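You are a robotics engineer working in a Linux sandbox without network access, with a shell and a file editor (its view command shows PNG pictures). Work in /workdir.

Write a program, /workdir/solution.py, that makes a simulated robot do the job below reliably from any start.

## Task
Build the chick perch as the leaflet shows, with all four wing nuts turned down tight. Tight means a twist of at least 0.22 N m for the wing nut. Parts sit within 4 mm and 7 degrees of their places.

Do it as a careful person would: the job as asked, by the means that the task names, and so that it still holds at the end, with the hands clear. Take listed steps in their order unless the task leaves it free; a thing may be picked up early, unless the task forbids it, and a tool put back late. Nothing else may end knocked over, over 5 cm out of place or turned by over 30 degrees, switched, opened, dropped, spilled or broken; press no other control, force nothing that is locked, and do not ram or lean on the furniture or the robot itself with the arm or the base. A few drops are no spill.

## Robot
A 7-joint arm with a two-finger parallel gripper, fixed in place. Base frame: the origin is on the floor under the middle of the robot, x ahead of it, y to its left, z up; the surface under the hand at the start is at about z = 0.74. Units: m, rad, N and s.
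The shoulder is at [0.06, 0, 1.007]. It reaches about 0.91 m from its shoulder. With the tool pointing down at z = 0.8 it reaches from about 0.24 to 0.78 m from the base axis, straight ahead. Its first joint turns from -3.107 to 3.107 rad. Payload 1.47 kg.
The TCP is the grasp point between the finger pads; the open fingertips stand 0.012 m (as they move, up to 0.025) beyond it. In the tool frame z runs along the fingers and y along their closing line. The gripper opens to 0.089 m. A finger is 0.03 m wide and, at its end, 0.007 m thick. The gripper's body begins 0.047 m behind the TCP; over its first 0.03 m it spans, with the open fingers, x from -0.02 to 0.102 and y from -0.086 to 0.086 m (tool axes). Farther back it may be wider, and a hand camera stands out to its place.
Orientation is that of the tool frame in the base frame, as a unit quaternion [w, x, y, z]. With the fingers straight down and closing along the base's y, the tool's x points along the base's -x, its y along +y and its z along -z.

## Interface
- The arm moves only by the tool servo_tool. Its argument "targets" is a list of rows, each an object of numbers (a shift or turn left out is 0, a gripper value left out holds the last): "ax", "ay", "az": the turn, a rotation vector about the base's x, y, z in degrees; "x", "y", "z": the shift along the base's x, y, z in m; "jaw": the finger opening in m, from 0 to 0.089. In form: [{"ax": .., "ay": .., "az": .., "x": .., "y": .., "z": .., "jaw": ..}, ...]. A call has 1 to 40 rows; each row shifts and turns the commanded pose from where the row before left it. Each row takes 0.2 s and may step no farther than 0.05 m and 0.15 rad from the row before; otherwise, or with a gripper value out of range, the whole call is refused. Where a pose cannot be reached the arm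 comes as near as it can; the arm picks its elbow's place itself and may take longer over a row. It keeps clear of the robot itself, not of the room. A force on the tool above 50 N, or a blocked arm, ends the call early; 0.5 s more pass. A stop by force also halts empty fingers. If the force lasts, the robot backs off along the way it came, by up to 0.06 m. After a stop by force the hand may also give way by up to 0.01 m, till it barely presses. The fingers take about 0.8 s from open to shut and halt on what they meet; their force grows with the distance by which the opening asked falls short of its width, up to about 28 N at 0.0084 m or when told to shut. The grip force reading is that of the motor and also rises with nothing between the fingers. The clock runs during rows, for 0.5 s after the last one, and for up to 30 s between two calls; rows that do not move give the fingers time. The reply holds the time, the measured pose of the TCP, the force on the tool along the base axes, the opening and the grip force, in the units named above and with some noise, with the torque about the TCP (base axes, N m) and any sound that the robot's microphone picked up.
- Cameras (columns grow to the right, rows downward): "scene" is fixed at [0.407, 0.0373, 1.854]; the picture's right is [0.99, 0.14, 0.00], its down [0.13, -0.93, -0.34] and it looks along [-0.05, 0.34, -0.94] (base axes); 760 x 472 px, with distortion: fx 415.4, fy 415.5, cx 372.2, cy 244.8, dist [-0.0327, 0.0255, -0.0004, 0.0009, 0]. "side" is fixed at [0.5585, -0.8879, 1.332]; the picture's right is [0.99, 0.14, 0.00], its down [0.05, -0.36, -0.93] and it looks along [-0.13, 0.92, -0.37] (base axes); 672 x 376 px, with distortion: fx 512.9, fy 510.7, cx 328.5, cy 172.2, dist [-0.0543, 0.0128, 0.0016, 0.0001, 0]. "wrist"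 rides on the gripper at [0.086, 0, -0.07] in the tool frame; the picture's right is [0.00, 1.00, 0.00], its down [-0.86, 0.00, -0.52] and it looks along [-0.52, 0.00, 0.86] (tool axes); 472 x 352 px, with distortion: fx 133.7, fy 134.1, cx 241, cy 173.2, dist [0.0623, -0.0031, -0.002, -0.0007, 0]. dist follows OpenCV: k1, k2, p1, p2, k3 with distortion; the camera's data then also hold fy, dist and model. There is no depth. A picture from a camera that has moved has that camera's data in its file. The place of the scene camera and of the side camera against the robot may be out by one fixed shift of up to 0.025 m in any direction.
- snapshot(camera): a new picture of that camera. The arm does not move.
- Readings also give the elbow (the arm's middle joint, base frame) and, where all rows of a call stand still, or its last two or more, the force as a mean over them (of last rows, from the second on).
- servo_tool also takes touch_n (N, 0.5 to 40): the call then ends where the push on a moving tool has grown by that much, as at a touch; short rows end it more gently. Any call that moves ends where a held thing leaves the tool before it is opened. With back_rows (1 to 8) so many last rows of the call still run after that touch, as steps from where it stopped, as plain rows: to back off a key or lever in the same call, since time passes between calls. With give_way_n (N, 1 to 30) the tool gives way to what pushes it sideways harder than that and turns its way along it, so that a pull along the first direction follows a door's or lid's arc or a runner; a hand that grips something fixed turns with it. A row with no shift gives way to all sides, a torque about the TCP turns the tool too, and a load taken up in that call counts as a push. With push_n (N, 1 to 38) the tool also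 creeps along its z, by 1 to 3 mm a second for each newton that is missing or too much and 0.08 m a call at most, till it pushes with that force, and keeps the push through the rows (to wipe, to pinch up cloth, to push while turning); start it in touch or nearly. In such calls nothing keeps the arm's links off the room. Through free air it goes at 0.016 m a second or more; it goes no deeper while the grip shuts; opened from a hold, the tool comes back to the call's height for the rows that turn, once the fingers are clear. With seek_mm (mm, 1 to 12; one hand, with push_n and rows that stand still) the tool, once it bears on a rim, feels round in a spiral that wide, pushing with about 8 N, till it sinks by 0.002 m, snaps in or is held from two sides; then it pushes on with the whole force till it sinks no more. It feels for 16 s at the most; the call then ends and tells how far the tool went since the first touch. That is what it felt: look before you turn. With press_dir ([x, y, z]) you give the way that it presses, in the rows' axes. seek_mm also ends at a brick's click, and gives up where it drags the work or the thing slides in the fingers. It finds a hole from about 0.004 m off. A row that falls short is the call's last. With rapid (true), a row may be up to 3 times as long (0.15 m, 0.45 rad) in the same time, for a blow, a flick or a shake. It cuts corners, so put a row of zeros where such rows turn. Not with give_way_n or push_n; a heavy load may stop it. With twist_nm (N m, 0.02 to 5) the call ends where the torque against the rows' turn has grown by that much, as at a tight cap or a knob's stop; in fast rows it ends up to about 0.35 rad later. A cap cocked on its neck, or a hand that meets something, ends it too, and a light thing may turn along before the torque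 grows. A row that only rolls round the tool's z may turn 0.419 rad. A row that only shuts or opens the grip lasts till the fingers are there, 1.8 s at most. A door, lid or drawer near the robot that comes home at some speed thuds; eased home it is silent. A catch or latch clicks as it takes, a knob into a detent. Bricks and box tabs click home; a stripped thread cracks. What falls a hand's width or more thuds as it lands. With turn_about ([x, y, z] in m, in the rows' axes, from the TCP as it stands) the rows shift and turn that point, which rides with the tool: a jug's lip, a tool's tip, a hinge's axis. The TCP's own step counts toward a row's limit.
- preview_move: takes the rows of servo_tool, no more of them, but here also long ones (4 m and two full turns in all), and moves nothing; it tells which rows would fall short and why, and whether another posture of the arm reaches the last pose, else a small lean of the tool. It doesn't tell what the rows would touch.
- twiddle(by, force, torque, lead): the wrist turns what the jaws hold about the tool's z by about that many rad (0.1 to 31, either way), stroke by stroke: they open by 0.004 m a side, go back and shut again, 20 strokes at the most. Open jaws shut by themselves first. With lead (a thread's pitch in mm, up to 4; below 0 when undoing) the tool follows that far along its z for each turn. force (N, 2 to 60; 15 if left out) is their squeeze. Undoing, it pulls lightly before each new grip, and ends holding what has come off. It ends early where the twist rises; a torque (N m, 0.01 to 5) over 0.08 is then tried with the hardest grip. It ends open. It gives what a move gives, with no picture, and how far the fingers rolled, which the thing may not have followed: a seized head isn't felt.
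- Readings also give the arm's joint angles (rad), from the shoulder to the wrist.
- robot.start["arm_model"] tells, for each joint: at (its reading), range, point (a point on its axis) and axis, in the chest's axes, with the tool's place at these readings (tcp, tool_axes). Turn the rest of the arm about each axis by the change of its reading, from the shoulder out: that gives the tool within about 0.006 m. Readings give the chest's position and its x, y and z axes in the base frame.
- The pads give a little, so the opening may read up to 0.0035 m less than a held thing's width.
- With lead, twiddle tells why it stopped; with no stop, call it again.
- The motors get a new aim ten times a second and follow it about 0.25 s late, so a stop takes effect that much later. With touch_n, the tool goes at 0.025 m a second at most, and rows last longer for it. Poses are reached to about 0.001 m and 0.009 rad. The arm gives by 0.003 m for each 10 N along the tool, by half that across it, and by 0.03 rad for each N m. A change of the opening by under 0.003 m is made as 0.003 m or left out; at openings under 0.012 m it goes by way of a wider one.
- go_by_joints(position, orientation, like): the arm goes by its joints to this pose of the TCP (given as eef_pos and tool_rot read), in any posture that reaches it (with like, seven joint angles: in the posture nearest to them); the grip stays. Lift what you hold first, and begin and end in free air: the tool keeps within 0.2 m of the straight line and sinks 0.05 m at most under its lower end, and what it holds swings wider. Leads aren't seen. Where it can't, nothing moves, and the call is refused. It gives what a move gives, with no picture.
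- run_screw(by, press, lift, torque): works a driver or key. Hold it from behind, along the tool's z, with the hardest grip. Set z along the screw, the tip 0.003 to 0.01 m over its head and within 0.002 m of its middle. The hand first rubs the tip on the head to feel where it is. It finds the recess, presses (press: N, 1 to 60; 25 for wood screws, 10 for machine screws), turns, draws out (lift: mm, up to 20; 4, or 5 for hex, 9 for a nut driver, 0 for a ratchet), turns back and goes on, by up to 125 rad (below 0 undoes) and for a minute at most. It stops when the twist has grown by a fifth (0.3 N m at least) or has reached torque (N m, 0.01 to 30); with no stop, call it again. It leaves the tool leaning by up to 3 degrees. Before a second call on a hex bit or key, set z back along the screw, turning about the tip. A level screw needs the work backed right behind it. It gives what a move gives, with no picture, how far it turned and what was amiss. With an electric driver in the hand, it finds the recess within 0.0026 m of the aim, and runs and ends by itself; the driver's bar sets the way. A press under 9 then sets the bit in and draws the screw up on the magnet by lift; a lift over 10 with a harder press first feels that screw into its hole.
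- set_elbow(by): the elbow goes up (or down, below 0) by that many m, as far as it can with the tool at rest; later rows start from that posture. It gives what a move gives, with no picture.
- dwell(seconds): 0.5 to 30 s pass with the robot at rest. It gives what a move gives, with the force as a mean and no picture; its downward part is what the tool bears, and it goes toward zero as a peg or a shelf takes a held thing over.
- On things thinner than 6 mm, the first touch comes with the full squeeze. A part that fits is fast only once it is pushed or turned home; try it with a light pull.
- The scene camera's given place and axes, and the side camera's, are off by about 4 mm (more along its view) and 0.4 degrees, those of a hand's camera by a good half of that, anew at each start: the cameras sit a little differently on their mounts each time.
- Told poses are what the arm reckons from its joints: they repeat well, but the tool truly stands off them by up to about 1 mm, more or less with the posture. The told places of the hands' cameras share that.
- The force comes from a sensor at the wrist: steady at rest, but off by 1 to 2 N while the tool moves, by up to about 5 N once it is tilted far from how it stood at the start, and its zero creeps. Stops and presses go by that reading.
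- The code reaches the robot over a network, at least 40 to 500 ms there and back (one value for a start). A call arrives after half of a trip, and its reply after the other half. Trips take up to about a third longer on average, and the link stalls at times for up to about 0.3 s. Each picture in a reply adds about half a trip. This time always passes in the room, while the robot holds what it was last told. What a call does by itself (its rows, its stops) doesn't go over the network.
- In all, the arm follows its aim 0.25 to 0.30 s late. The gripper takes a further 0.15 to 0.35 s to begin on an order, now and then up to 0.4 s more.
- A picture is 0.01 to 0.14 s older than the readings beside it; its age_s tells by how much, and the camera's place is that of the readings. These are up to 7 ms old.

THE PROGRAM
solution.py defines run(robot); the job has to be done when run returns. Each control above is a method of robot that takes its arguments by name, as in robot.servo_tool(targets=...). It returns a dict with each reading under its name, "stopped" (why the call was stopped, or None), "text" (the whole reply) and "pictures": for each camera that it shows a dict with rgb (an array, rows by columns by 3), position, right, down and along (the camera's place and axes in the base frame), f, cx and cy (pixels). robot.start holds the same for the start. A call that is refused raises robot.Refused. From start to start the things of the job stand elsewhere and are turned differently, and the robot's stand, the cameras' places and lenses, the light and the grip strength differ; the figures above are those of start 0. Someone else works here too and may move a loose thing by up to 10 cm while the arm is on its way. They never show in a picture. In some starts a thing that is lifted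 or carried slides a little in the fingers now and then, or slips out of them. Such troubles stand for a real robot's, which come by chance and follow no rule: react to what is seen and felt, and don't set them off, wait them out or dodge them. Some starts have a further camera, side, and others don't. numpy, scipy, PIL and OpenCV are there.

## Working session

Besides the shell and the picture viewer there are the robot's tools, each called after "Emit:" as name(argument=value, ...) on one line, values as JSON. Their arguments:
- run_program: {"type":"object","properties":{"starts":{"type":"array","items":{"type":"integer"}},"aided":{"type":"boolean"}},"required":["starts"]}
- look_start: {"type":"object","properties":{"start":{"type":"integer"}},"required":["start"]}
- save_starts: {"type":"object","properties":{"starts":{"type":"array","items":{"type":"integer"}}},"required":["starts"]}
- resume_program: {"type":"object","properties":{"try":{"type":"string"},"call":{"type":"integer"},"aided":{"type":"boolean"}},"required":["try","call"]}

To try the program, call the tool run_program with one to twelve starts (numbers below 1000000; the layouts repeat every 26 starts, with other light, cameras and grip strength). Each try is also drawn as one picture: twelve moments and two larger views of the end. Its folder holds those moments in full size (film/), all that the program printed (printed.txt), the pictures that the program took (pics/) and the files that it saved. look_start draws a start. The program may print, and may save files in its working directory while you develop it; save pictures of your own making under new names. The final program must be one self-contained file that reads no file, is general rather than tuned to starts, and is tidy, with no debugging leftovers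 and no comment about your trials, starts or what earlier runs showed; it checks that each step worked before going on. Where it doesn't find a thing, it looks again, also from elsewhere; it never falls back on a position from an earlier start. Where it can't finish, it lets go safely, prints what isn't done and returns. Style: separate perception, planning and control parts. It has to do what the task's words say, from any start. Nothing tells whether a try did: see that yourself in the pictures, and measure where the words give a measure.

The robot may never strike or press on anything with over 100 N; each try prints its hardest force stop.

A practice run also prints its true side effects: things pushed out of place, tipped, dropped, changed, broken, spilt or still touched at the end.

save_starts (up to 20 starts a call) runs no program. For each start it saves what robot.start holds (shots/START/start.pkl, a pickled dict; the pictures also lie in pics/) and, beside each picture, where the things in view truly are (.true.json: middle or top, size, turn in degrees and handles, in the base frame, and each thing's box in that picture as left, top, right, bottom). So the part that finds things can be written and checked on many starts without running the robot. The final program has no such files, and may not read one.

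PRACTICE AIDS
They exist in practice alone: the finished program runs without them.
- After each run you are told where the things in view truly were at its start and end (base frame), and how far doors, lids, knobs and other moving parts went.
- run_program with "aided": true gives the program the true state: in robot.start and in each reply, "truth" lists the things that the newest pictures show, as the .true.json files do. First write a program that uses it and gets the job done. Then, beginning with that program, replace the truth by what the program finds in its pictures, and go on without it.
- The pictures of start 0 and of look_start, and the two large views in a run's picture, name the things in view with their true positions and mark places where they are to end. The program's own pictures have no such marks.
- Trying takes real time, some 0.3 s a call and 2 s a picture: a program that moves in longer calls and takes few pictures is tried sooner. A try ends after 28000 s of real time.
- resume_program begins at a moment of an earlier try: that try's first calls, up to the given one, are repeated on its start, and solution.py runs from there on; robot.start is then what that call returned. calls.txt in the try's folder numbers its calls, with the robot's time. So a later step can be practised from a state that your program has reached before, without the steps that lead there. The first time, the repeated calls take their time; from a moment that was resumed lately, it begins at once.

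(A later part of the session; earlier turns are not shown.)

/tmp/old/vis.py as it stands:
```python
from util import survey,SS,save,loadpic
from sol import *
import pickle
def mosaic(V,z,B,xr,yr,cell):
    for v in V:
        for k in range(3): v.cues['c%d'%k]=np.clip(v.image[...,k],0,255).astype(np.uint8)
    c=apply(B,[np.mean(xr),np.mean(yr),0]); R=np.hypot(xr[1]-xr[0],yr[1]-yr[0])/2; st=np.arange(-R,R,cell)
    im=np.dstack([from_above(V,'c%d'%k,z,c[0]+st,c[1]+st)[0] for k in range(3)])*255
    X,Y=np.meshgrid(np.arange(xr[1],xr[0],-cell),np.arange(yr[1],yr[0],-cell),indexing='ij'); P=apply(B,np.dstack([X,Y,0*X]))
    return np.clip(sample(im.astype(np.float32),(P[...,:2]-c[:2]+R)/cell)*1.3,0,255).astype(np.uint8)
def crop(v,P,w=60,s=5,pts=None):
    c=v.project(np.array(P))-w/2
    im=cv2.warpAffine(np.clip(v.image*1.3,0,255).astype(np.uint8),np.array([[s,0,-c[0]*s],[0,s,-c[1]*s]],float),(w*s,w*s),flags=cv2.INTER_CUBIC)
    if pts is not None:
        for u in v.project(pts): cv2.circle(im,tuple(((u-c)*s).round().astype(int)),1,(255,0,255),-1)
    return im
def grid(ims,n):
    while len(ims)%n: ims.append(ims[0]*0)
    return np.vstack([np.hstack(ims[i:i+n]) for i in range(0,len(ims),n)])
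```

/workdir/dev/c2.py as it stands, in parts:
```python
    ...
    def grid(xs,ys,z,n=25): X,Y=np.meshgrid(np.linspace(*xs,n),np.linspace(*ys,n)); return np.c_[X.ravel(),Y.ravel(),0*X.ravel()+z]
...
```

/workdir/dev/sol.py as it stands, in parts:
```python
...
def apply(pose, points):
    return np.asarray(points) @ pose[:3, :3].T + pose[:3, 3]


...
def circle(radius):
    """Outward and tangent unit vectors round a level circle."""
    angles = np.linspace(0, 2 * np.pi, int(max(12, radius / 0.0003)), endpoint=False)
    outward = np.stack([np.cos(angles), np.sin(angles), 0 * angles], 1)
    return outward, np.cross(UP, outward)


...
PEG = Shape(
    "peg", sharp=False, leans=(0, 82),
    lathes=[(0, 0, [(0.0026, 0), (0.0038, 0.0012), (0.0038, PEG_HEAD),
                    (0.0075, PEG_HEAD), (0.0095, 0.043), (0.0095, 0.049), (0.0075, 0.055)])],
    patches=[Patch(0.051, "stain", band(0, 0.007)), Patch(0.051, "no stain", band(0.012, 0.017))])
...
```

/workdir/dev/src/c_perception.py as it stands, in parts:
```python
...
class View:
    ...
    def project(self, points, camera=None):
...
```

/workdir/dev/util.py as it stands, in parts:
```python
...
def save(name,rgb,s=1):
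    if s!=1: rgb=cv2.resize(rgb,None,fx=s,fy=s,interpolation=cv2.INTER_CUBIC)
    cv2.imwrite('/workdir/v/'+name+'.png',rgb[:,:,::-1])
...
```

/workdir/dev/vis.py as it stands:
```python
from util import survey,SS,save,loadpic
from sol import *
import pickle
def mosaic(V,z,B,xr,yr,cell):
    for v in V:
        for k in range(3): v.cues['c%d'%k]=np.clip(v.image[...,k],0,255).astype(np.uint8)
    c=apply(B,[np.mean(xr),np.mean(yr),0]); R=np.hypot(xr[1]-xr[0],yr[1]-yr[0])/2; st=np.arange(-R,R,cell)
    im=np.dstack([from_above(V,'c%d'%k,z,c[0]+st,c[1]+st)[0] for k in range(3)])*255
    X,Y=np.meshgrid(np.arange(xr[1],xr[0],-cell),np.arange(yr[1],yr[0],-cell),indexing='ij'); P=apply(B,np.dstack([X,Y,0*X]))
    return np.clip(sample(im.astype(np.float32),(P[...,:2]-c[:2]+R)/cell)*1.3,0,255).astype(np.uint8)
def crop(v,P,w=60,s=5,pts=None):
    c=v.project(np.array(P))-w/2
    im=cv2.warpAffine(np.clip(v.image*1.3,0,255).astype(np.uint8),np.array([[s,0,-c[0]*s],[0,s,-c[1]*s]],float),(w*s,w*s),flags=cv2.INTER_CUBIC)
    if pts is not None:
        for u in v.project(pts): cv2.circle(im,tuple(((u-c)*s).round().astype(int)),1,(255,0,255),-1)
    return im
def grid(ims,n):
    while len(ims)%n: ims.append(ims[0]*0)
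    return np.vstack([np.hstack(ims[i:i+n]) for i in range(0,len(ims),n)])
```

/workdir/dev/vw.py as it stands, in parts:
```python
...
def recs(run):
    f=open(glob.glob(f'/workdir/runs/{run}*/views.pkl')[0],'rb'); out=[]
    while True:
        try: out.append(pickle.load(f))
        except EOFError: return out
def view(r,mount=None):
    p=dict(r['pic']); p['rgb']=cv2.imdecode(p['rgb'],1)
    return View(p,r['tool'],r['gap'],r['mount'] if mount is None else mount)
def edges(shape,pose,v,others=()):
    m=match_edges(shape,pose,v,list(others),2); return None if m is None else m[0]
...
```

View /workdir/start0/pics/000_scene.png

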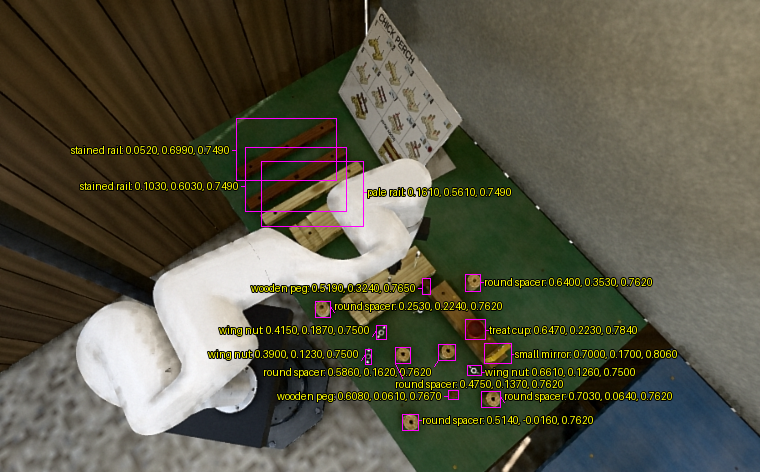

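Emit:
run_program(starts=[478,479,480,481,482,483,484,485], aided=true)

```text
start 478: the program ran to its end; ended at 1430 s after 577 calls; force stops 0; side effects: none; picture: runs/062_start478/film.png
truly, at the start (base frame, m): pale rail middle [0.227, 0.554, 0.749], turned 43.0 degrees; stained rail middle [0.131, 0.56, 0.749], turned 47.0 degrees; stained rail middle [0.026, 0.649, 0.749], turned -118.0 degrees; round spacer middle [0.623, 0.122, 0.762], turned 164.0 degrees; round spacer middle [0.438, 0.136, 0.762], turned -100.0 degrees; round spacer middle [0.577, 0.059, 0.762], turned -146.0 degrees; round spacer middle [0.575, -0.077, 0.762], turned -41.0 degrees; round spacer middle [0.646, 0.008, 0.762], turned -128.0 degrees; round spacer middle [0.741, 0.371, 0.762], turned 92.0 degrees; wooden peg middle [0.515, 0.178, 0.767], turned -76.0 degrees; wooden peg middle [0.556, 0.221, 0.767], turned -37.0 degrees; treat cup middle [0.682, 0.187, 0.784], turned -45.0 degrees; small mirror middle [0.735, 0.134, 0.806], turned 45.0 degrees; wing nut middle [0.592, 0.35, 0.75], turned -39.0 degrees; wing nut middle [0.462, 0.061, 0.75], turned -151.0 degrees; wing nut middle [0.798, 0.134, 0.75], turned 96.0 degrees
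truly, at the end (base frame, m): pale rail middle [0.305, 0.305, 0.779], turned 135.0 degrees; stained rail middle [0.425, 0.425, 0.877], turned 135.0 degrees; stained rail middle [0.365, 0.365, 0.832], turned -45.0 degrees; round spacer middle [0.514, 0.337, 0.845], turned 165.0 degrees; round spacer middle [0.336, 0.512, 0.8], turned -51.0 degrees; round spacer middle [0.454, 0.276, 0.8], turned -131.0 degrees; round spacer middle [0.277, 0.453, 0.8], turned 49.0 degrees; round spacer middle [0.514, 0.337, 0.8], turned -105.0 degrees; round spacer middle [0.337, 0.514, 0.845], turned 122.0 degrees; wooden peg middle [0.217, 0.393, 0.779], turned -19.0 degrees; wooden peg middle [0.394, 0.216, 0.779], turned -33.0 degrees; treat cup middle [0.365, 0.365, 0.846], turned 45.0 degrees; small mirror middle [0.425, 0.424, 0.913], turned -45.0 degrees; wing nut middle [0.337, 0.513, 0.897], turned 6.0 degrees; wing nut middle [0.453, 0.276, 0.852], turned -21.0 degrees; wing nut middle [0.277, 0.453, 0.852], turned -179.0 degrees
The chick perch is built.
cpu 67 s, views 134, calls 577

start 479: the program ran to its end; ended at 1351 s after 596 calls; force stops 0; side effects: none; picture: runs/062_start479/film.png
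truly, at the start (base frame, m): pale rail middle [0.114, 0.635, 0.749], turned -133.0 degrees; stained rail middle [0.057, 0.721, 0.749], turned 45.0 degrees; stained rail middle [0.006, 0.764, 0.749], turned 48.0 degrees; round spacer middle [0.226, 0.333, 0.762], turned -77.0 degrees; round spacer middle [0.723, 0.189, 0.762], turned 73.0 degrees; round spacer middle [0.45, 0.131, 0.762], turned 24.0 degrees; round spacer middle [0.476, 0.315, 0.762], turned -164.0 degrees; round spacer middle [0.651, 0.45, 0.762], turned 50.0 degrees; round spacer middle [0.348, 0.26, 0.762], turned 58.0 degrees; wooden peg middle [0.48, 0.395, 0.767], turned 5.0 degrees; wooden peg middle [0.705, 0.39, 0.767], turned -21.0 degrees; treat cup middle [0.612, 0.329, 0.784], turned -45.0 degrees; small mirror middle [0.665, 0.276, 0.806], turned 45.0 degrees; wing nut middle [0.377, 0.184, 0.75], turned -64.0 degrees; wing nut middle [0.711, 0.264, 0.75], turned -151.0 degrees; wing nut middle [0.556, 0.539, 0.75], turned 38.0 degrees
truly, at the end (base frame, m): pale rail middle [0.235, 0.446, 0.779], turned -45.0 degrees; stained rail middle [0.295, 0.506, 0.832], turned -45.0 degrees; stained rail middle [0.357, 0.565, 0.877], turned -45.0 degrees; round spacer middle [0.268, 0.654, 0.8], turned -60.0 degrees; round spacer middle [0.444, 0.476, 0.8], turned 102.0 degrees; round spacer middle [0.384, 0.417, 0.8], turned 84.0 degrees; round spacer middle [0.208, 0.595, 0.8], turned -121.0 degrees; round spacer middle [0.268, 0.654, 0.845], turned 94.0 degrees; round spacer middle [0.444, 0.476, 0.845], turned 42.0 degrees; wooden peg middle [0.322, 0.358, 0.779], turned 32.0 degrees; wooden peg middle [0.146, 0.535, 0.779], turned 28.0 degrees; treat cup middle [0.295, 0.506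, 0.846], turned 45.0 degrees; small mirror middle [0.357, 0.566, 0.913], turned -45.0 degrees; wing nut middle [0.383, 0.417, 0.852], turned -5.0 degrees; wing nut middle [0.267, 0.654, 0.897], turned -9.0 degrees; wing nut middle [0.207, 0.594, 0.852], turned -172.0 degrees
#485 wing nut has shifted in fingers
The chick perch is built.
cpu 64 s, views 130, calls 596

start 480: the program ran to its end; ended at 1298 s after 582 calls; force stops 0; side effects: none; picture: runs/062_start480/film.png
truly, at the start (base frame, m): pale rail middle [0.183, 0.601, 0.749], turned 44.0 degrees; stained rail middle [0.139, 0.645, 0.749], turned 47.0 degrees; stained rail middle [0.064, 0.713, 0.749], turned -137.0 degrees; round spacer middle [0.523, 0.259, 0.762], turned -145.0 degrees; round spacer middle [0.482, 0.16, 0.762], turned -117.0 degrees; round spacer middle [0.433, 0.204, 0.762], turned 66.0 degrees; round spacer middle [0.596, 0.149, 0.762], turned 120.0 degrees; round spacer middle [0.813, 0.19, 0.762], turned 14.0 degrees; round spacer middle [0.331, 0.226, 0.762], turned 104.0 degrees; wooden peg middle [0.611, 0.235, 0.767], turned -48.0 degrees; wooden peg middle [0.55, 0.489, 0.767], turned -104.0 degrees; treat cup middle [0.682, 0.258, 0.784], turned -45.0 degrees; small mirror middle [0.735, 0.205, 0.806], turned 45.0 degrees; wing nut middle [0.576, 0.302, 0.75], turned 97.0 degrees; wing nut middle [0.603, 0.026, 0.75], turned -62.0 degrees; wing nut middle [0.686, 0.499, 0.75], turned -117.0 degrees
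truly, at the end (base frame, m): pale rail middle [0.303, 0.374, 0.779], turned 135.0 degrees; stained rail middle [0.363, 0.434, 0.832], turned 135.0 degrees; stained rail middle [0.423, 0.494, 0.877], turned 135.0 degrees; round spacer middle [0.335, 0.583, 0.8], turned -110.0 degrees; round spacer middle [0.275, 0.523, 0.8], turned -58.0 degrees; round spacer middle [0.513, 0.407, 0.845], turned 111.0 degrees; round spacer middle [0.512, 0.407, 0.8], turned 149.0 degrees; round spacer middle [0.335, 0.583, 0.845], turned -1.0 degrees; round spacer middle [0.452, 0.346, 0.8], turned 69.0 degrees; wooden peg middle [0.215, 0.462, 0.779], turned -4.0 degrees; wooden peg middle [0.393, 0.286, 0.779], turned -109.0 degrees; treat cup middle [0.363, 0.435, 0.846], turned 45.0 degrees; small mirror middle [0.424, 0.494, 0.913], turned -45.0 degrees; wing nut middle [0.335, 0.582, 0.897], turned 6.0 degrees; wing nut middle [0.452, 0.346, 0.852], turned 165.0 degrees; wing nut middle [0.512, 0.406, 0.897], turned -15.0 degrees
The chick perch is built.
cpu 67 s, views 133, calls 582

start 481: the program ran to its end; ended at 1348 s after 558 calls; force stops 0; side effects: none; picture: runs/062_start481/film.png
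truly, at the start (base frame, m): pale rail middle [0.547, 0.284, 0.749], turned -5.0 degrees; stained rail middle [0.51, 0.353, 0.749], turned 0.0 degrees; stained rail middle [0.507, 0.522, 0.749], turned -153.0 degrees; round spacer middle [0.425, -0.369, 0.762], turned 148.0 degrees; round spacer middle [0.321, -0.341, 0.762], turned 154.0 degrees; round spacer middle [0.813, -0.207, 0.762], turned -75.0 degrees; round spacer middle [0.435, -0.295, 0.762], turned -112.0 degrees; round spacer middle [0.336, 0.133, 0.762], turned -98.0 degrees; round spacer middle [0.471, -0.166, 0.762], turned -141.0 degrees; wooden peg middle [0.646, -0.188, 0.77], turned -117.0 degrees; wooden peg middle [0.694, 0.088, 0.767], turned 71.0 degrees; treat cup middle [0.615, -0.3, 0.784], turned -90.0 degrees; small mirror middle [0.615, -0.375, 0.806], turned 0.0 degrees; wing nut middle [0.34, -0.132, 0.75], turned 171.0 degrees; wing nut middle [0.524, -0.186, 0.75], turned -95.0 degrees; wing nut middle [0.696, -0.13, 0.75], turned -67.0 degrees
truly, at the end (base frame, m): pale rail middle [0.431, 0.051, 0.779], turned 89.0 degrees; stained rail middle [0.601, 0.049, 0.877], turned 89.0 degrees; stained rail middle [0.516, 0.051, 0.832], turned -91.0 degrees; round spacer middle [0.6, -0.076, 0.8], turned -177.0 degrees; round spacer middle [0.6, -0.076, 0.845], turned -162.0 degrees; round spacer middle [0.603, 0.175, 0.845], turned -45.0 degrees; round spacer middle [0.515, -0.075, 0.8], turned -97.0 degrees; round spacer middle [0.604, 0.175, 0.8], turned -121.0 degrees; round spacer middle [0.519, 0.176, 0.8], turned -97.0 degrees; wooden peg middle [0.43, -0.073, 0.779], turned -108.0 degrees; wooden peg middle [0.433, 0.177, 0.779], turned 84.0 degrees; treat cup middle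 [0.517, 0.05, 0.846], turned -1.0 degrees; small mirror middle [0.601, 0.049, 0.913], turned -91.0 degrees; wing nut middle [0.514, -0.074, 0.852], turned -69.0 degrees; wing nut middle [0.599, -0.075, 0.897], turned 110.0 degrees; wing nut middle [0.518, 0.176, 0.852], turned 63.0 degrees
The chick perch is built.
cpu 73 s, views 133, calls 558

start 482: the program ran to its end; ended at 1215 s after 558 calls; force stops 0; side effects: none; picture: runs/062_start482/film.png
truly, at the start (base frame, m): pale rail middle [0.142, 0.602, 0.749], turned 49.0 degrees; stained rail middle [0.071, 0.651, 0.749], turned 45.0 degrees; stained rail middle [-0.009, 0.703, 0.749], turned -122.0 degrees; round spacer middle [0.683, 0.464, 0.762], turned 153.0 degrees; round spacer middle [0.573, 0.585, 0.762], turned 26.0 degrees; round spacer middle [0.538, 0.113, 0.762], turned -157.0 degrees; round spacer middle [0.176, 0.307, 0.762], turned 101.0 degrees; round spacer middle [0.347, 0.19, 0.762], turned -164.0 degrees; round spacer middle [0.745, 0.335, 0.762], turned 151.0 degrees; wooden peg middle [0.583, 0.183, 0.767], turned 137.0 degrees; wooden peg middle [0.488, 0.313, 0.767], turned -176.0 degrees; treat cup middle [0.612, 0.258, 0.784], turned -45.0 degrees; small mirror middle [0.665, 0.205, 0.806], turned 45.0 degrees; wing nut middle [0.381, 0.1, 0.75], turned -92.0 degrees; wing nut middle [0.397, 0.575, 0.75], turned 116.0 degrees; wing nut middle [0.461, 0.179, 0.75], turned 99.0 degrees
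truly, at the end (base frame, m): pale rail middle [0.234, 0.374, 0.779], turned 135.0 degrees; stained rail middle [0.294, 0.434, 0.832], turned 135.0 degrees; stained rail middle [0.353, 0.494, 0.877], turned 135.0 degrees; round spacer middle [0.267, 0.583, 0.845], turned -162.0 degrees; round spacer middle [0.206, 0.523, 0.8], turned 58.0 degrees; round spacer middle [0.443, 0.405, 0.8], turned -122.0 degrees; round spacer middle [0.267, 0.583, 0.8], turned 99.0 degrees; round spacer middle [0.382, 0.345, 0.8], turned -120.0 degrees; round spacer middle [0.443, 0.405, 0.845], turned 166.0 degrees; wooden peg middle [0.322, 0.285, 0.779], turned 160.0 degrees; wooden peg middle [0.146, 0.462, 0.779], turned -151.0 degrees; treat cup middle [0.293, 0.434, 0.846], turned 45.0 degrees; small mirror middle [0.354, 0.494, 0.913], turned -45.0 degrees; wing nut middle [0.383, 0.346, 0.852], turned -13.0 degrees; wing nut middle [0.266, 0.582, 0.897], turned -168.0 degrees; wing nut middle [0.206, 0.522, 0.852], turned -160.0 degrees
The chick perch is built.
cpu 78 s, views 140, calls 558

start 483: the program ran to its end; ended at 2021 s after 836 calls; force stops 0; side effects: none; picture: runs/062_start483/film.png
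truly, at the start (base frame, m): pale rail middle [0.166, 0.577, 0.749], turned 43.0 degrees; stained rail middle [0.096, 0.601, 0.749], turned 45.0 degrees; stained rail middle [0.069, 0.671, 0.749], turned 49.0 degrees; round spacer middle [0.292, 0.163, 0.762], turned 180.0 degrees; round spacer middle [0.506, 0.084, 0.762], turned -89.0 degrees; round spacer middle [0.649, 0.072, 0.762], turned -38.0 degrees; round spacer middle [0.563, 0.448, 0.762], turned 154.0 degrees; round spacer middle [0.729, 0.297, 0.762], turned 170.0 degrees; round spacer middle [0.559, 0.034, 0.762], turned 178.0 degrees; wooden peg middle [0.479, 0.177, 0.767], turned -59.0 degrees; wooden peg middle [0.58, 0.51, 0.767], turned 39.0 degrees; treat cup middle [0.647, 0.223, 0.784], turned -45.0 degrees; small mirror middle [0.7, 0.17, 0.806], turned 45.0 degrees; wing nut middle [0.516, -0.02, 0.75], turned 46.0 degrees; wing nut middle [0.534, 0.265, 0.75], turned 107.0 degrees; wing nut middle [0.42, 0.117, 0.75], turned 103.0 degrees
truly, at the end (base frame, m): pale rail middle [0.269, 0.34, 0.779], turned 135.0 degrees; stained rail middle [0.39, 0.46, 0.877], turned 135.0 degrees; stained rail middle [0.329, 0.4, 0.832], turned 135.0 degrees; round spacer middle [0.242, 0.488, 0.8], turned -135.0 degrees; round spacer middle [0.418, 0.311, 0.8], turned -89.0 degrees; round spacer middle [0.478, 0.371, 0.845], turned 7.0 degrees; round spacer middle [0.477, 0.37, 0.8], turned 142.0 degrees; round spacer middle [0.301, 0.549, 0.845], turned -162.0 degrees; round spacer middle [0.301, 0.549, 0.8], turned -124.0 degrees; wooden peg middle [0.358, 0.251, 0.779], turned -43.0 degrees; wooden peg middle [0.182, 0.428, 0.779], turned -150.0 degrees; treat cup middle [0.33, 0.4, 0.846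], turned 45.0 degrees; small mirror middle [0.39, 0.46, 0.913], turned -45.0 degrees; wing nut middle [0.241, 0.488, 0.852], turned -173.0 degrees; wing nut middle [0.301, 0.548, 0.897], turned 9.0 degrees; wing nut middle [0.478, 0.371, 0.897], turned 163.0 degrees
#314 peg does not go in
#725 wing nut slipped out of fingers
The chick perch is built.
cpu 114 s, views 201, calls 836

start 484: the program ran to its end; ended at 1279 s after 544 calls; force stops 0; side effects: none; picture: runs/062_start484/film.png
truly, at the start (base frame, m): pale rail middle [0.457, 0.314, 0.749], turned -4.0 degrees; stained rail middle [0.455, 0.406, 0.749], turned -8.0 degrees; stained rail middle [0.476, 0.607, 0.749], turned -164.0 degrees; round spacer middle [0.46, -0.244, 0.762], turned 83.0 degrees; round spacer middle [0.46, -0.124, 0.762], turned 177.0 degrees; round spacer middle [0.303, -0.262, 0.762], turned -131.0 degrees; round spacer middle [0.328, -0.186, 0.762], turned 164.0 degrees; round spacer middle [0.3, -0.03, 0.762], turned 18.0 degrees; round spacer middle [0.352, -0.119, 0.762], turned -103.0 degrees; wooden peg middle [0.76, -0.168, 0.767], turned -150.0 degrees; wooden peg middle [0.558, -0.355, 0.77], turned 20.0 degrees; treat cup middle [0.565, -0.25, 0.784], turned -90.0 degrees; small mirror middle [0.565, -0.325, 0.806], turned 0.0 degrees; wing nut middle [0.723, -0.234, 0.75], turned 158.0 degrees; wing nut middle [0.677, 0.039, 0.75], turned 4.0 degrees; wing nut middle [0.398, -0.276, 0.75], turned -159.0 degrees
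truly, at the end (base frame, m): pale rail middle [0.379, 0.101, 0.779], turned 90.0 degrees; stained rail middle [0.464, 0.101, 0.832], turned 90.0 degrees; stained rail middle [0.549, 0.1, 0.877], turned 90.0 degrees; round spacer middle [0.549, -0.025, 0.8], turned 108.0 degrees; round spacer middle [0.464, -0.025, 0.8], turned 162.0 degrees; round spacer middle [0.55, 0.225, 0.8], turned -54.0 degrees; round spacer middle [0.466, 0.225, 0.8], turned -136.0 degrees; round spacer middle [0.549, -0.026, 0.845], turned 17.0 degrees; round spacer middle [0.551, 0.225, 0.845], turned -58.0 degrees; wooden peg middle [0.38, 0.226, 0.779], turned 146.0 degrees; wooden peg middle [0.378, -0.024, 0.779], turned 112.0 degrees; treat cup middle [0.464, 0.101, 0.846], turned 0.0 degrees; small mirror middle [0.55, 0.1, 0.913], turned -90.0 degrees; wing nut middle [0.465, 0.225, 0.852], turned -28.0 degrees; wing nut middle [0.463, -0.025, 0.852], turned 118.0 degrees; wing nut middle [0.55, 0.225, 0.897], turned -31.0 degrees
The chick perch is built.
cpu 74 s, views 131, calls 544

start 485: the program ran to its end; ended at 1436 s after 644 calls; force stops 0; side effects: none; picture: runs/062_start485/film.png
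truly, at the start (base frame, m): pale rail middle [0.064, 0.662, 0.749], turned 38.0 degrees; stained rail middle [0.005, 0.716, 0.749], turned 45.0 degrees; stained rail middle [-0.039, 0.754, 0.749], turned 45.0 degrees; round spacer middle [0.317, 0.295, 0.762], turned -45.0 degrees; round spacer middle [0.38, 0.154, 0.762], turned -175.0 degrees; round spacer middle [0.39, 0.311, 0.762], turned -100.0 degrees; round spacer middle [0.428, 0.238, 0.762], turned 29.0 degrees; round spacer middle [0.066, 0.421, 0.762], turned 36.0 degrees; round spacer middle [0.701, 0.382, 0.762], turned -113.0 degrees; wooden peg middle [0.673, 0.291, 0.767], turned 53.0 degrees; wooden peg middle [0.444, 0.555, 0.767], turned -147.0 degrees; treat cup middle [0.541, 0.329, 0.784], turned -45.0 degrees; small mirror middle [0.594, 0.276, 0.806], turned 45.0 degrees; wing nut middle [0.531, 0.558, 0.75], turned -5.0 degrees; wing nut middle [0.54, 0.162, 0.75], turned -142.0 degrees; wing nut middle [0.465, 0.297, 0.75], turned -75.0 degrees
truly, at the end (base frame, m): pale rail middle [0.162, 0.446, 0.779], turned 135.0 degrees; stained rail middle [0.222, 0.506, 0.832], turned -45.0 degrees; stained rail middle [0.282, 0.566, 0.877], turned -45.0 degrees; round spacer middle [0.134, 0.594, 0.8], turned 0.0 degrees; round spacer middle [0.371, 0.478, 0.845], turned -144.0 degrees; round spacer middle [0.194, 0.653, 0.8], turned -66.0 degrees; round spacer middle [0.311, 0.418, 0.8], turned 73.0 degrees; round spacer middle [0.37, 0.478, 0.8], turned 25.0 degrees; round spacer middle [0.194, 0.655, 0.845], turned -68.0 degrees; wooden peg middle [0.251, 0.357, 0.779], turned 90.0 degrees; wooden peg middle [0.074, 0.533, 0.779], turned -119.0 degrees; treat cup middle [0.222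, 0.506, 0.846], turned 45.0 degrees; small mirror middle [0.282, 0.566, 0.913], turned -45.0 degrees; wing nut middle [0.371, 0.477, 0.897], turned 180.0 degrees; wing nut middle [0.311, 0.417, 0.852], turned 2.0 degrees; wing nut middle [0.194, 0.654, 0.897], turned 22.0 degrees
The chick perch is built.
cpu 74 s, views 144, calls 643
```

```bash
cd /workdir/runs/062_start483; grep -n "SETBACK\|> set_peg\|> set_spacer" log.txt | head; awk '/> set_peg/{c++} c>=1' log.txt | grep -v "^      #" | head -120 | cut -c1-150
```

```text
161:  > set_peg  t=244
215:  > set_peg  t=308
453:!! SETBACK the peg does not go in
469:  > set_peg  t=690
626:  > set_spacer    t=942
674:  > set_spacer    t=994
724:  > set_spacer    t=1057
763:  > set_spacer    t=1101
804:  > set_spacer    t=1149
843:  > set_spacer    t=1196
  > set_peg  t=244
  > fetch peg   t=244
    grasp cost 0.0 open 35 lean 0
    grasp cost 0.8 open 35 lean 15
  > locate peg t=244
    view 41 #103
    fit peg 1 score 0.64 moved [-0.1 -0.5  0. ] [ 0. -0. -0.] err[ 1.2 -0.6  0.6] yaw0.0 tilt0
    spot peg [0.64]
    grasp cost 0.0 open 35 lean 0
  > take peg   t=254
    view 42 #106
    fit peg 2 score 0.55 moved [ 0.   0.1 -0. ] [-0.  0. -0.] err[ 1.2 -0.4  0.6] yaw0.0 tilt0
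    fit peg 1 score 0.50 moved [ 0.  0. -0.] [-0. -0.  0.] err[ 1.2 -0.4  0.6] yaw0.0 tilt0
  > present pale rail   t=266
    view 43 #111
    fit peg 1 score 0.51 moved [ 0. -0.  1.] [0.2 0.1 0. ] err[ 0.1 -0.7  1.2] yaw0.0 tilt2
    fit base 1 score 0.92 moved [-0.  -0.1  0.2] [0.  0.  0.1] 
    fit pale rail 1 score 0.80 moved [-0.1  0.5 -0.2] [-0.   0.  -0.1] err[ 1.3 -0.   1.1] yaw0.1 tilt0
    view 44 #114
    fit peg 1 score 0.78 moved [-0.  -0.  -0.9] [-1.5 -0.5 -0. ] err[ 0.8 -0.3  0.4] yaw0.0 tilt2
    fit base 2 score 0.90 moved [-0.  -0.1 -0.1] [ 0.  -0.  -0.1] 
    fit pale rail 2 score 0.80 moved [-0.  -0.  -0.5] [0. 0. 0.] err[ 1.4 -0.1  0.6] yaw0.1 tilt0
  > work_in   t=274
  > work_in    t=283
  > let_go t=296
  > confirm peg    t=308
    view 45 #131
    SEAT peg score 0.78 at [357.2 251.4 779.2] lean 0 off [-0.8  0.8 -0.3] 1 err[ 0.2 -0.6  0.2] yaw0.0 tilt0
  > set_peg  t=308
  > fetch peg   t=308
    grasp cost 0.8 open 35 lean 15
  > locate peg t=308
    view 46 #134
    fit peg 1 score 0.71 moved [ 0.3 -0.6  0.1] [ 0.  0. -0.] err[ 1.3 -1.1  0.8] yaw0.0 tilt0
    spot peg [0.71]
    grasp cost 0.8 open 35 lean 15
  > take peg   t=315
    view 47 #137
    fit peg 2 score 0.48 moved [-0.3  0.1  0.1] [ 0.  0. -0.] err[ 1.  -1.   0.9] yaw0.0 tilt0
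    fit peg 1 score 0.52 moved [-0.3 -0.2  0.1] [ 0. -0. -0.] err[ 0.7 -1.2  1.1] yaw0.0 tilt0
  > present pale rail   t=329
    view 48 #143
    fit peg 1 score 0.76 moved [0.1 0.  1.9] [0.5 0.6 0. ] err[0.3 0.1 1.5] yaw0.0 tilt1
    fit base 1 score 0.76 moved [-0.1  0.2 -0.6] [-0.  0.  0.] 
    fit pale rail 1 score 0.92 moved [-0.2 -0.5  0. ] [0.  0.  0.1] err[ 0.8 -0.7 -0. ] yaw0.2 tilt0
    view 49 #146
    fit peg 1 score 0.76 moved [-0.2 -0.  -1.7] [0.1 3.6 0. ] err[0.9 1.7 0.4] yaw0.0 tilt1
    fit base 2 score 0.76 moved [ 0.  -0.1  0. ] [-0.  0. -0.] 
    fit pale rail 2 score 0.87 moved [0.1 0.2 0.2] [0. 0. 0.] err[ 0.7 -0.9  0.2] yaw0.2 tilt0
  > work_in   t=338
    view 50 #151
    fit peg 1 score 0.44 moved [-0.2 -0.  -0. ] [-0.7  1.6 -0. ] err[2.  2.8 0.1] yaw0.0 tilt6
    view 51 #155
    fit peg 1 score 0.52 moved [0.1 0.  0. ] [-0.4  0.   0. ] err[ 1.1  2.4 -0.1] yaw0.0 tilt7
    view 52 #161
    fit peg 1 score 0.56 moved [-0.  0. -0.] [-0.1 -0.   0. ] err[ 1.7  2.7 -0.5] yaw0.0 tilt8
    view 53 #165
    fit peg 1 score 0.57 moved [-0.1  0.  -0. ] [0.5 0.1 0. ] err[ 0.9  1.8 -0.6] yaw0.0 tilt8
    view 54 #169
    fit peg 1 score 0.51 moved [-0.1  0.  -0. ] [-0.2 -0.9  0. ] err[ 1.7  2.2 -0.6] yaw0.0 tilt8
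    view 55 #173
    fit peg 1 score 0.51 moved [-0.  0. -0.] [-0.4  0.3  0. ] err[ 1.8  2.2 -0.9] yaw0.0 tilt8
    view 56 #178
    fit peg 1 score 0.43 moved [-0.1  0.  -0. ] [ 1.   0.8 -0. ] err[ 1.6  2.7 -1. ] yaw0.0 tilt8
    view 57 #182
    fit peg 1 score 0.50 moved [-0.1  0.  -0. ] [-0.7 -0.4  0. ] err[ 1.4  3.  -0.3] yaw0.0 tilt9
    view 58 #186
    fit peg 1 score 0.48 moved [-0.1 -0.  -0. ] [-0.3 -0.6  0. ] err[ 2.   2.9 -0.3] yaw0.0 tilt9
    view 59 #191
    fit peg 1 score 0.56 moved [0.1 0.  0. ] [-0.2 -0.3 -0. ] err[ 1.2  2.6 -0.5] yaw0.0 tilt8
    view 60 #196
    fit peg 1 score 0.65 moved [-0.1  0.  -0. ] [ 0.1 -0.6 -0. ] err[ 1.2  2.8 -0.3] yaw0.0 tilt8
    view 61 #200
    fit peg 1 score 0.45 moved [-0.1  0.  -0. ] [-0.3  0.1 -0. ] err[2.  2.8 0.7] yaw0.0 tilt8
    view 62 #204
    fit peg 1 score 0.42 moved [0.2 0.  0. ] [-0.8 -0.6 -0. ] err[ 1.3  3.  -0.7] yaw0.0 tilt7
    view 63 #208
    fit peg 1 score 0.53 moved [0.2 0.  0. ] [ 1.1 -0.6 -0. ] err[ 1.   2.1 -0.5] yaw0.0 tilt6
    view 64 #212
    fit peg 1 score 0.49 moved [0. 0. 0.] [ 0.2  1.5 -0. ] err[ 1.4  2.9 -1. ] yaw0.0 tilt6
    view 65 #216
    fit peg 1 score 0.58 moved [0.2 0.  0. ] [ 0.9 -1.6  0. ] err[ 1.1  1.8 -0.9] yaw0.0 tilt7
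    view 66 #220
    fit peg 1 score 0.54 moved [ 0.1 -0.   0. ] [-0.6  0.3 -0. ] err[ 1.9  2.5 -0.6] yaw0.0 tilt6
    view 67 #224
    fit peg 1 score 0.55 moved [-0. -0.  0.] [-0.6  1.2 -0. ] err[ 1.1  2.7 -0.7] yaw0.0 tilt6
    view 68 #228
    fit peg 1 score 0.48 moved [ 0.2 -0.   0. ] [ 0.6 -0.3 -0. ] err[ 1.3  2.7 -0.5] yaw0.0 tilt8
    view 69 #233
    fit peg 1 score 0.54 moved [ 0.1 -0.   0. ] [-0.4 -0.2 -0. ] err[ 1.2  2.4 -0.5] yaw0.0 tilt8
    view 70 #238
    fit peg 1 score 0.50 moved [ 0. -0.  0.] [ 0.4  0.1 -0. ] err[ 1.1  2.4 -0.8] yaw0.0 tilt8
    view 71 #242
    fit peg 1 score 0.62 moved [ 0.1 -0.   0. ] [ 0.2  1.4 -0. ] err[ 2.   2.7 -0.6] yaw0.0 tilt8
    view 72 #246
    fit peg 1 score 0.44 moved [0.1 0.  0. ] [-0.  -2.6  0. ] err[ 1.8  2.  -0.4] yaw0.0 tilt9
    view 73 #250
    fit peg 1 score 0.47 moved [-0.1 -0.  -0. ] [-0.4  1.3 -0. ] err[ 1.4  2.5 -0.2] yaw0.0 tilt7
    view 74 #255
    fit peg 1 score 0.40 moved [ 0.1 -0.   0. ] [ 0.4 -0.6 -0. ] err[1.7 2.3 0.1] yaw0.0 tilt8
    view 75 #260
    fit peg 1 score 0.39 moved [-0.1  0.  -0. ] [ 1.  -0.1  0. ] err[ 1.8  1.9 -0.5] yaw0.0 tilt8
    view 76 #264
    fit peg 1 score 0.46 moved [ 0.1 -0.   0. ] [-1.3  0.3 -0. ] err[ 1.8  3.1 -0.3] yaw0.0 tilt8
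    view 77 #269
    fit peg 1 score 0.52 moved [-0.1 -0.  -0. ] [-1.3  0.8 -0. ] err[1.2 2.9 0.3] yaw0.0 tilt8
    view 78 #274
    fit peg 1 score 0.52 moved [0. 0. 0.] [ 1.  -0.4  0. ] err[ 1.5  3.4 -0.7] yaw0.0 tilt9
    view 79 #278
    fit peg 1 score 0.67 moved [0.1 0.  0. ] [1.7 1.1 0. ] err[ 1.7  2.9 -0.8] yaw0.0 tilt9
    view 80 #282
    fit peg 1 score 0.47 moved [-0.1  0.  -0. ] [1.3 1.6 0. ] err[ 2.8  3.4 -0.8] yaw0.0 tilt11
    view 81 #286
    fit peg 1 score 0.38 moved [-0.1 -0.  -0. ] [-1.2  0.3 -0. ] err[2.4 4.  0.3] yaw0.0 tilt13
    view 82 #292
    fit peg 1 score 0.29 moved [ 0.1 -0.   0. ] [-0.8 -0.6 -0. ] err[ 1.9  4.5 -0.4] yaw0.0 tilt14
    view 83 #296
    fit peg 1 score 0.42 moved [-0.  0. -0.] [-1.2 -0.6  0. ] err[ 0.9  3.7 -0.4] yaw0.0 tilt13
    view 84 #301
    fit peg 1 score 0.43 moved [0. 0. 0.] [ 0.7 -0.3  0. ] err[1.9 3.6 0.2] yaw0.0 tilt13
```

```bash
cd /workdir/runs/062_start483; sed -n '236,275p' log.txt | cut -c1-190; echo ...; sed -n '450,626p' log.txt | grep -v "^      #" | cut -c1-130 | head -70; cat ../../dev/vw.py
```

```text
      #142 servo 18 [-410.8 -129.7   58.7   30.1]   -> [167.2 376.3 885.4] F [-0.74, -0.49, -0.08] T [0.02, -0.05, -0.01] g 0.0187 q [ 51 -18  25  16 -13]  
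    view 48 #143
    fit peg 1 score 0.76 moved [0.1 0.  1.9] [0.5 0.6 0. ] err[0.3 0.1 1.5] yaw0.0 tilt1
    fit base 1 score 0.76 moved [-0.1  0.2 -0.6] [-0.  0.  0.] 
    fit pale rail 1 score 0.92 moved [-0.2 -0.5  0. ] [0.  0.  0.1] err[ 0.8 -0.7 -0. ] yaw0.2 tilt0
      #144 servo 4 [ 12.8  47.2 -17.5   0.1]   -> [179.6 423.6 867.5] F [-0.03, 0.36, -0.33] T [0.01, -0.03, 0.0] g 0.0187 q [46 -5 28  7 -6]  
      #145 servo 4 [  0.   0. -13.   0.]  {'touch_n': 3} -> [179.7 424.1 855. ] F [-0.2, -0.1, -0.1] T [0.0, -0.03, 0.0] g 0.0187 q [46 -3 29  5 -5]  
    view 49 #146
    fit peg 1 score 0.76 moved [-0.2 -0.  -1.7] [0.1 3.6 0. ] err[0.9 1.7 0.4] yaw0.0 tilt1
    fit base 2 score 0.76 moved [ 0.  -0.1  0. ] [-0.  0. -0.] 
    fit pale rail 2 score 0.87 moved [0.1 0.2 0.2] [0. 0. 0.] err[ 0.7 -0.9  0.2] yaw0.2 tilt0
  > work_in   t=338
      #147 servo 3 [0.2 0.7 0.  0.1]   -> [180.4 424.3 854.8] F [-0.2, 0.0, -0.2] T [-0.02, -0.02, 0.0] g 0.0187 q [45 -2 29  3 -4]  
      #148 servo 24 [  0.    0.  -18.9   0. ]  {'touch_n': 2.5} -> [180.3 424.7 850.2] F [-0.2, -0.1, 0.5] T [-0.01, -0.01, 0.0] g 0.0187 q [45 -1 29  3 -3] stopped in row 8: the force on th
      #149 servo 35 [  0.    0.  -13.6   0. ]  {'touch_n': 4.5} -> [180.5 425.2 850.1] F [0.0, 0.2, 0.5] T [0.0, -0.03, 0.0] g 0.0187 q [45 -1 29  3 -3] stopped in row 9: the force on the to
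      #150 servo 6 [ 14.1 -14.2   4.    0. ]   -> [194.4 410.3 854. ] F [-0.09, -0.21, 0.13] T [-0.01, -0.04, -0.01] g 0.0187 q [45 -3 27  6 -8]  
    view 50 #151
    fit peg 1 score 0.44 moved [-0.2 -0.  -0. ] [-0.7  1.6 -0. ] err[2.  2.8 0.1] yaw0.0 tilt6
      #152 servo 6 [-14.2  14.3   3.    0. ]   -> [179.5 424.1 856.9] F [-0.28, 0.05, -0.01] T [0.0, 0.01, 0.0] g 0.0187 q [45 -1 29  1 -2]  
      #153 servo 26 [  0.    0.  -20.3   0. ]  {'touch_n': 2.5} -> [179.8 424.2 850.2] F [-0.1, 0.1, 0.6] T [-0.01, -0.02, 0.0] g 0.0187 q [45  0 29  0 -1] stopped in row 11: the force on th
      #154 servo 6 [ 14.1 -14.2   4.    0. ]   -> [194.5 410.  853.9] F [-0.11, -0.35, -0.03] T [0.03, -0.02, 0.0] g 0.0187 q [44 -3 28  3 -6]  
    view 51 #155
    fit peg 1 score 0.52 moved [0.1 0.  0. ] [-0.4  0.   0. ] err[ 1.1  2.4 -0.1] yaw0.0 tilt7
      #156 servo 6 [-15.1  14.3   3.    0. ]   -> [179.  424.8 857.5] F [-0.56, -0.01, -0.11] T [0.01, -0.04, -0.01] g 0.0187 q [45 -1 30  1 -1]  
      #157 servo 2 [ 0.   0.  -0.3 -0. ]   -> [179.1 424.7 857.5] F [-0.4, -0.3, -0.1] T [0.02, -0.06, -0.01] g 0.0187 q [45 -1 30  1 -1]  
      #158 servo 2 [ 0.   0.  -0.3 -0. ]   -> [178.9 424.6 856.2] F [-0.2, -0.2, 0.0] T [0.02, -0.03, 0.0] g 0.0187 q [45 -1 30  0 -1]  
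      #159 servo 26 [  0.    0.  -20.4   0. ]  {'touch_n': 2.5} -> [179.1 424.5 850.5] F [-0.2, 0.1, 0.5] T [0.0, -0.04, 0.0] g 0.0187 q [45  0 30  0 -1] stopped in row 10: the force on the 
      #160 servo 6 [ 14.1 -14.2   4.    0. ]   -> [193.  410.3 854.8] F [0.01, -0.47, -0.08] T [0.01, -0.05, 0.0] g 0.0187 q [44 -3 28  3 -5]  
    view 52 #161
    fit peg 1 score 0.56 moved [-0.  0. -0.] [-0.1 -0.   0. ] err[ 1.7  2.7 -0.5] yaw0.0 tilt8
      #162 servo 6 [-13.1  15.2   3.    0. ]   -> [180.  425.4 857.4] F [-0.16, 0.11, -0.1] T [0.0, -0.01, 0.0] g 0.0187 q [45 -1 30  1 -1]  
      #163 servo 26 [  0.    0.  -20.7   0. ]  {'touch_n': 2.5} -> [180.  425.3 850.2] F [0.1, 0.1, 0.3] T [0.01, -0.01, 0.01] g 0.0187 q [45  0 30 -1 -1] stopped in row 10: the force on the
      #164 servo 6 [ 14.1 -14.2   4.    0. ]   -> [194.  411.4 854.4] F [-0.02, -0.44, -0.1] T [0.01, -0.03, 0.0] g 0.0187 q [44 -3 28  2 -5]  
    view 53 #165
    fit peg 1 score 0.57 moved [-0.1  0.  -0. ] [0.5 0.1 0. ] err[ 0.9  1.8 -0.6] yaw0.0 tilt8
      #166 servo 6 [-13.  13.   3.  -0.]   -> [181.4 424.8 857.1] F [-0.31, -0.07, -0.05] T [0.02, -0.02, 0.01] g 0.0187 q [44 -1 30  1 -2]  
      #167 servo 26 [  0.    0.  -20.6   0. ]  {'touch_n': 2.5} -> [181.3 424.4 850.4] F [-0.3, 0.1, 0.5] T [-0.01, -0.04, 0.0] g 0.0187 q [44  0 30  1 -2] stopped in row 12: the force on th
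      #168 servo 6 [ 14.1 -14.2   4.    0. ]   -> [195.2 410.  854.6] F [-0.2, -0.25, 0.01] T [-0.01, -0.04, 0.0] g 0.0187 q [43 -3 28  3 -6]  
    view 54 #169
    fit peg 1 score 0.51 moved [-0.1  0.  -0. ] [-0.2 -0.9  0. ] err[ 1.7  2.2 -0.6] yaw0.0 tilt8
...
!! SETBACK the peg does not go in
  > recover  t=662
  > set_down t=665
    view 87 #317
    fit peg 1 score 0.16 moved [ 0.  0. -0.] [-0.3 -0.3  0. ] err[ 5.   1.4 -0.5] yaw0.0 tilt14
  > let_go t=678
  > set_peg  t=690
  > fetch peg   t=690
    grasp cost 0.0 open 35 lean 0
  > locate peg t=690
    view 88 #328
    spot peg []
  > hunt peg  t=697
    view 89 #330
    view 90 #332
    view 91 #334
    view 92 #336
    view 93 #338
    spot peg [0.2]
    SEARCH peg score 0.46 at [522.1 219.7 761.7] lean 180 err[ 1.1 -1.3 -5.3] yaw0.0 tilt180
    view 94 #340
    view 95 #342
    view 96 #344
    view 97 #346
    view 98 #348
    spot peg [0.26]
    SEARCH peg score 0.42 at [522.  219.4 761.7] lean 179 err[ 1.  -1.6 -5.3] yaw0.0 tilt180
    view 99 #350
    fit peg 1 score 0.60 moved [ 0.5  1.  -0. ] [ 0.8 -0.4 -0.4] err[ 1.4 -0.6 -5.3] yaw0.0 tilt180
    fit peg 1 score 0.59 moved [0. 0. 0.] [ 0. -0.  0.] err[ 1.4 -0.6 -5.3] yaw0.0 tilt180
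  > drag_out peg t=743
  > locate peg t=777
  > hunt peg  t=777
    view 100 #361
    view 101 #363
    view 102 #365
    view 103 #367
    view 104 #369
    spot peg []
    SEARCH peg score 0.61 at [482.8 195.  748.3] lean 82 err[ 0.8 -1.   0.3] yaw0.0 tilt82
    view 105 #371
    fit peg 1 score 0.89 moved [-0.1 -0.1  0.1] [-0.   0.  -0.1] err[ 0.6 -1.1  0.4] yaw0.0 tilt82
    fit peg 1 score 0.89 moved [ 0.   0.1 -0. ] [-0.  0. -0.] err[ 0.6 -1.1  0.5] yaw0.0 tilt82
    grasp cost 1.7 open 34 lean 7
  > take peg   t=804
    view 106 #374
    fit peg 2 score 0.79 moved [ 0.1 -0.1  0.2] [ 0.3 -0.5 -0.5] err[ 0.7 -1.2  0.6] yaw0.0 tilt82
    fit peg 1 score 0.76 moved [-0.   0.  -0.1] [-0. -0.  0.] err[ 0.7 -1.3  0.6] yaw0.0 tilt82
  > set_down t=820
    view 107 #380
    fit peg 1 score 0.79 moved [-0.   0.1 -0.5] [ 1.6 -0.6  0. ] err[0.7 0.4 0.1] yaw0.0 tilt82
  > let_go t=832
  > locate peg t=836
    view 108 #387
    fit peg 1 score 0.78 moved [ 0.5 -0.7  0.2] [0.3 0.1 0.3] err[ 1.7 -0.7 -1. ] yaw0.0 tilt82
    fit peg 1 score 0.74 moved [ 0.   0.1 -0. ] [-0.  0. -0.] err[ 1.7 -0.7 -0.9] yaw0.0 tilt82
    grasp cost 3.2 open 34 lean 30
  > take peg   t=847
    view 109 #390
    fit peg 2 score 0.86 moved [-0.1  0.   0.4] [0.3 0.2 1.9] err[ 1.6 -0.7 -0.6] yaw0.0 tilt82
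    fit peg 1 score 0.82 moved [ 0.   0.1 -0. ] [-0.  0. -0.] err[ 1.6 -0.7 -0.6] yaw0.0 tilt82
  > set_down t=863
    view 110 #396
    fit peg 1 score 0.80 moved [-0.  -0.  -0.2] [-0.8  0.4 -0. ] err[-0.1  0.4  0.5] yaw0.0 tilt1
  > let_go t=876
  > locate peg t=881
    view 111 #403
    fit peg 1 score 0.76 moved [ 0.4 -1.   0.1] [ 0.  0. -0.] err[ 0.6 -1.   0.6] yaw0.0 tilt0
    spot peg [0.76]
    grasp cost 0.0 open 35 lean 0
from vis import *
import glob,sys
SH={s.name:s for s in (BASE,PALE_RAIL,STAINED_RAIL,SPACER,PEG,NUT,CUP,MIRROR,HOLDER,LEAFLET,ROBOT_FOOT)}
def recs(run):
    f=open(glob.glob(f'/workdir/runs/{run}*/views.pkl')[0],'rb'); out=[]
    while True:
        try: out.append(pickle.load(f))
        except EOFError: return out
def view(r,mount=None):
    p=dict(r['pic']); p['rgb']=cv2.imdecode(p['rgb'],1)
    return View(p,r['tool'],r['gap'],r['mount'] if mount is None else mount)
def edges(shape,pose,v,others=()):
    m=match_edges(shape,pose,v,list(others),2); return None if m is None else m[0]
def full(r,s=2,mark=True):
    v=view(r); im=cv2.resize(np.clip(v.image[:275]*1.25,0,255).astype(np.uint8),None,fx=s,fy=s,interpolation=cv2.INTER_CUBIC)
    if mark:
        th=[(SH[n],p) for n,p,l in r['things'] if n not in('robot','leaflet')]
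        for sh,p in th:
            e=edges(sh,p,v,[t for t in th if t[1] is not p])
            if e is not None:
                for u in v.project(e): cv2.circle(im,tuple(((u+.5)*s-.5).round().astype(int)),0,(255,0,255),-1)
    return im
if __name__=='__main__':
    R=recs(sys.argv[1]); n=list(map(int,sys.argv[2:]))
    save('a',grid([full(R[i],2 if len(n)<=2 else 1.5 if len(n)<=6 else 1) for i in n],1 if len(n)==1 else 2 if len(n)<=6 else 3))
```

```bash
cd /workdir/dev; cat > e2.py <<'E'
from vw import *
R=recs('062_start483')
ims=[]
for i in (48,49,50,51,55,60):
    r=R[i]; v=view(r); pose=r['tool']@r['held'][1]
    c=v.project(apply(pose,[[0,0,0.02]]))[0].round().astype(int)
    s=7; x0,y0=c[0]-25,c[1]-25
    im=cv2.resize(np.clip(v.image[y0:y0+50,x0:x0+50]*1.4,0,255).astype(np.uint8),None,fx=s,fy=s,interpolation=cv2.INTER_CUBIC)
    e=edges(PEG,pose,v)
    for u in v.project(e): cv2.circle(im,tuple(((u-[x0,y0]+.5)*s-.5).round().astype(int)),1,(255,0,255),-1)
    ims.append(im)
save('a',grid(ims,3))
E
OMP_NUM_THREADS=1 python3 e2.py; sed -n 1,470p src/c_perception.py | grep -n "^def \|^class " 
```

```text
11:def best_of(sightings):
15:def ramp(values, zero, one):
19:def sample(image, pixels, how=cv2.INTER_LINEAR):
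24:class View:
123:def from_above(views, cue, height, xs, ys, things=(), slant=1.8):
142:def spot(shape, views, middle, span, things=(), foot=TABLE, cell=0.002, most=1):
171:def cast(solid, start, way):
186:def hidden(points, eye, things):
196:def match_edges(shape, pose, view, others, reach):
208:def bare_share(thing, view, things):
217:def shows(thing, view, things):
224:def nearby(shape, pose, things):
229:def fit(shape, pose, views, things, spread, reaches=(4, 3, 2, 1.5), pivot=None, calibrate=False):
274:def colour_change(colours, reference):
278:def slid(pose, views, span=0.02, cell=0.0002):
294:def lacks_hole(pose, view):
301:def aligned(shape, pose, views, things):
328:class Clues:
369:def evenly(rows, count):
374:def aspects(shape, count=400):
386:def likeness(shape, turns, middles, clues, edges=True):
413:def guesses(shape, clues, relief, middle, span, count, random):
435:def search(shape, clues, things, middle, span, count=12000):
```

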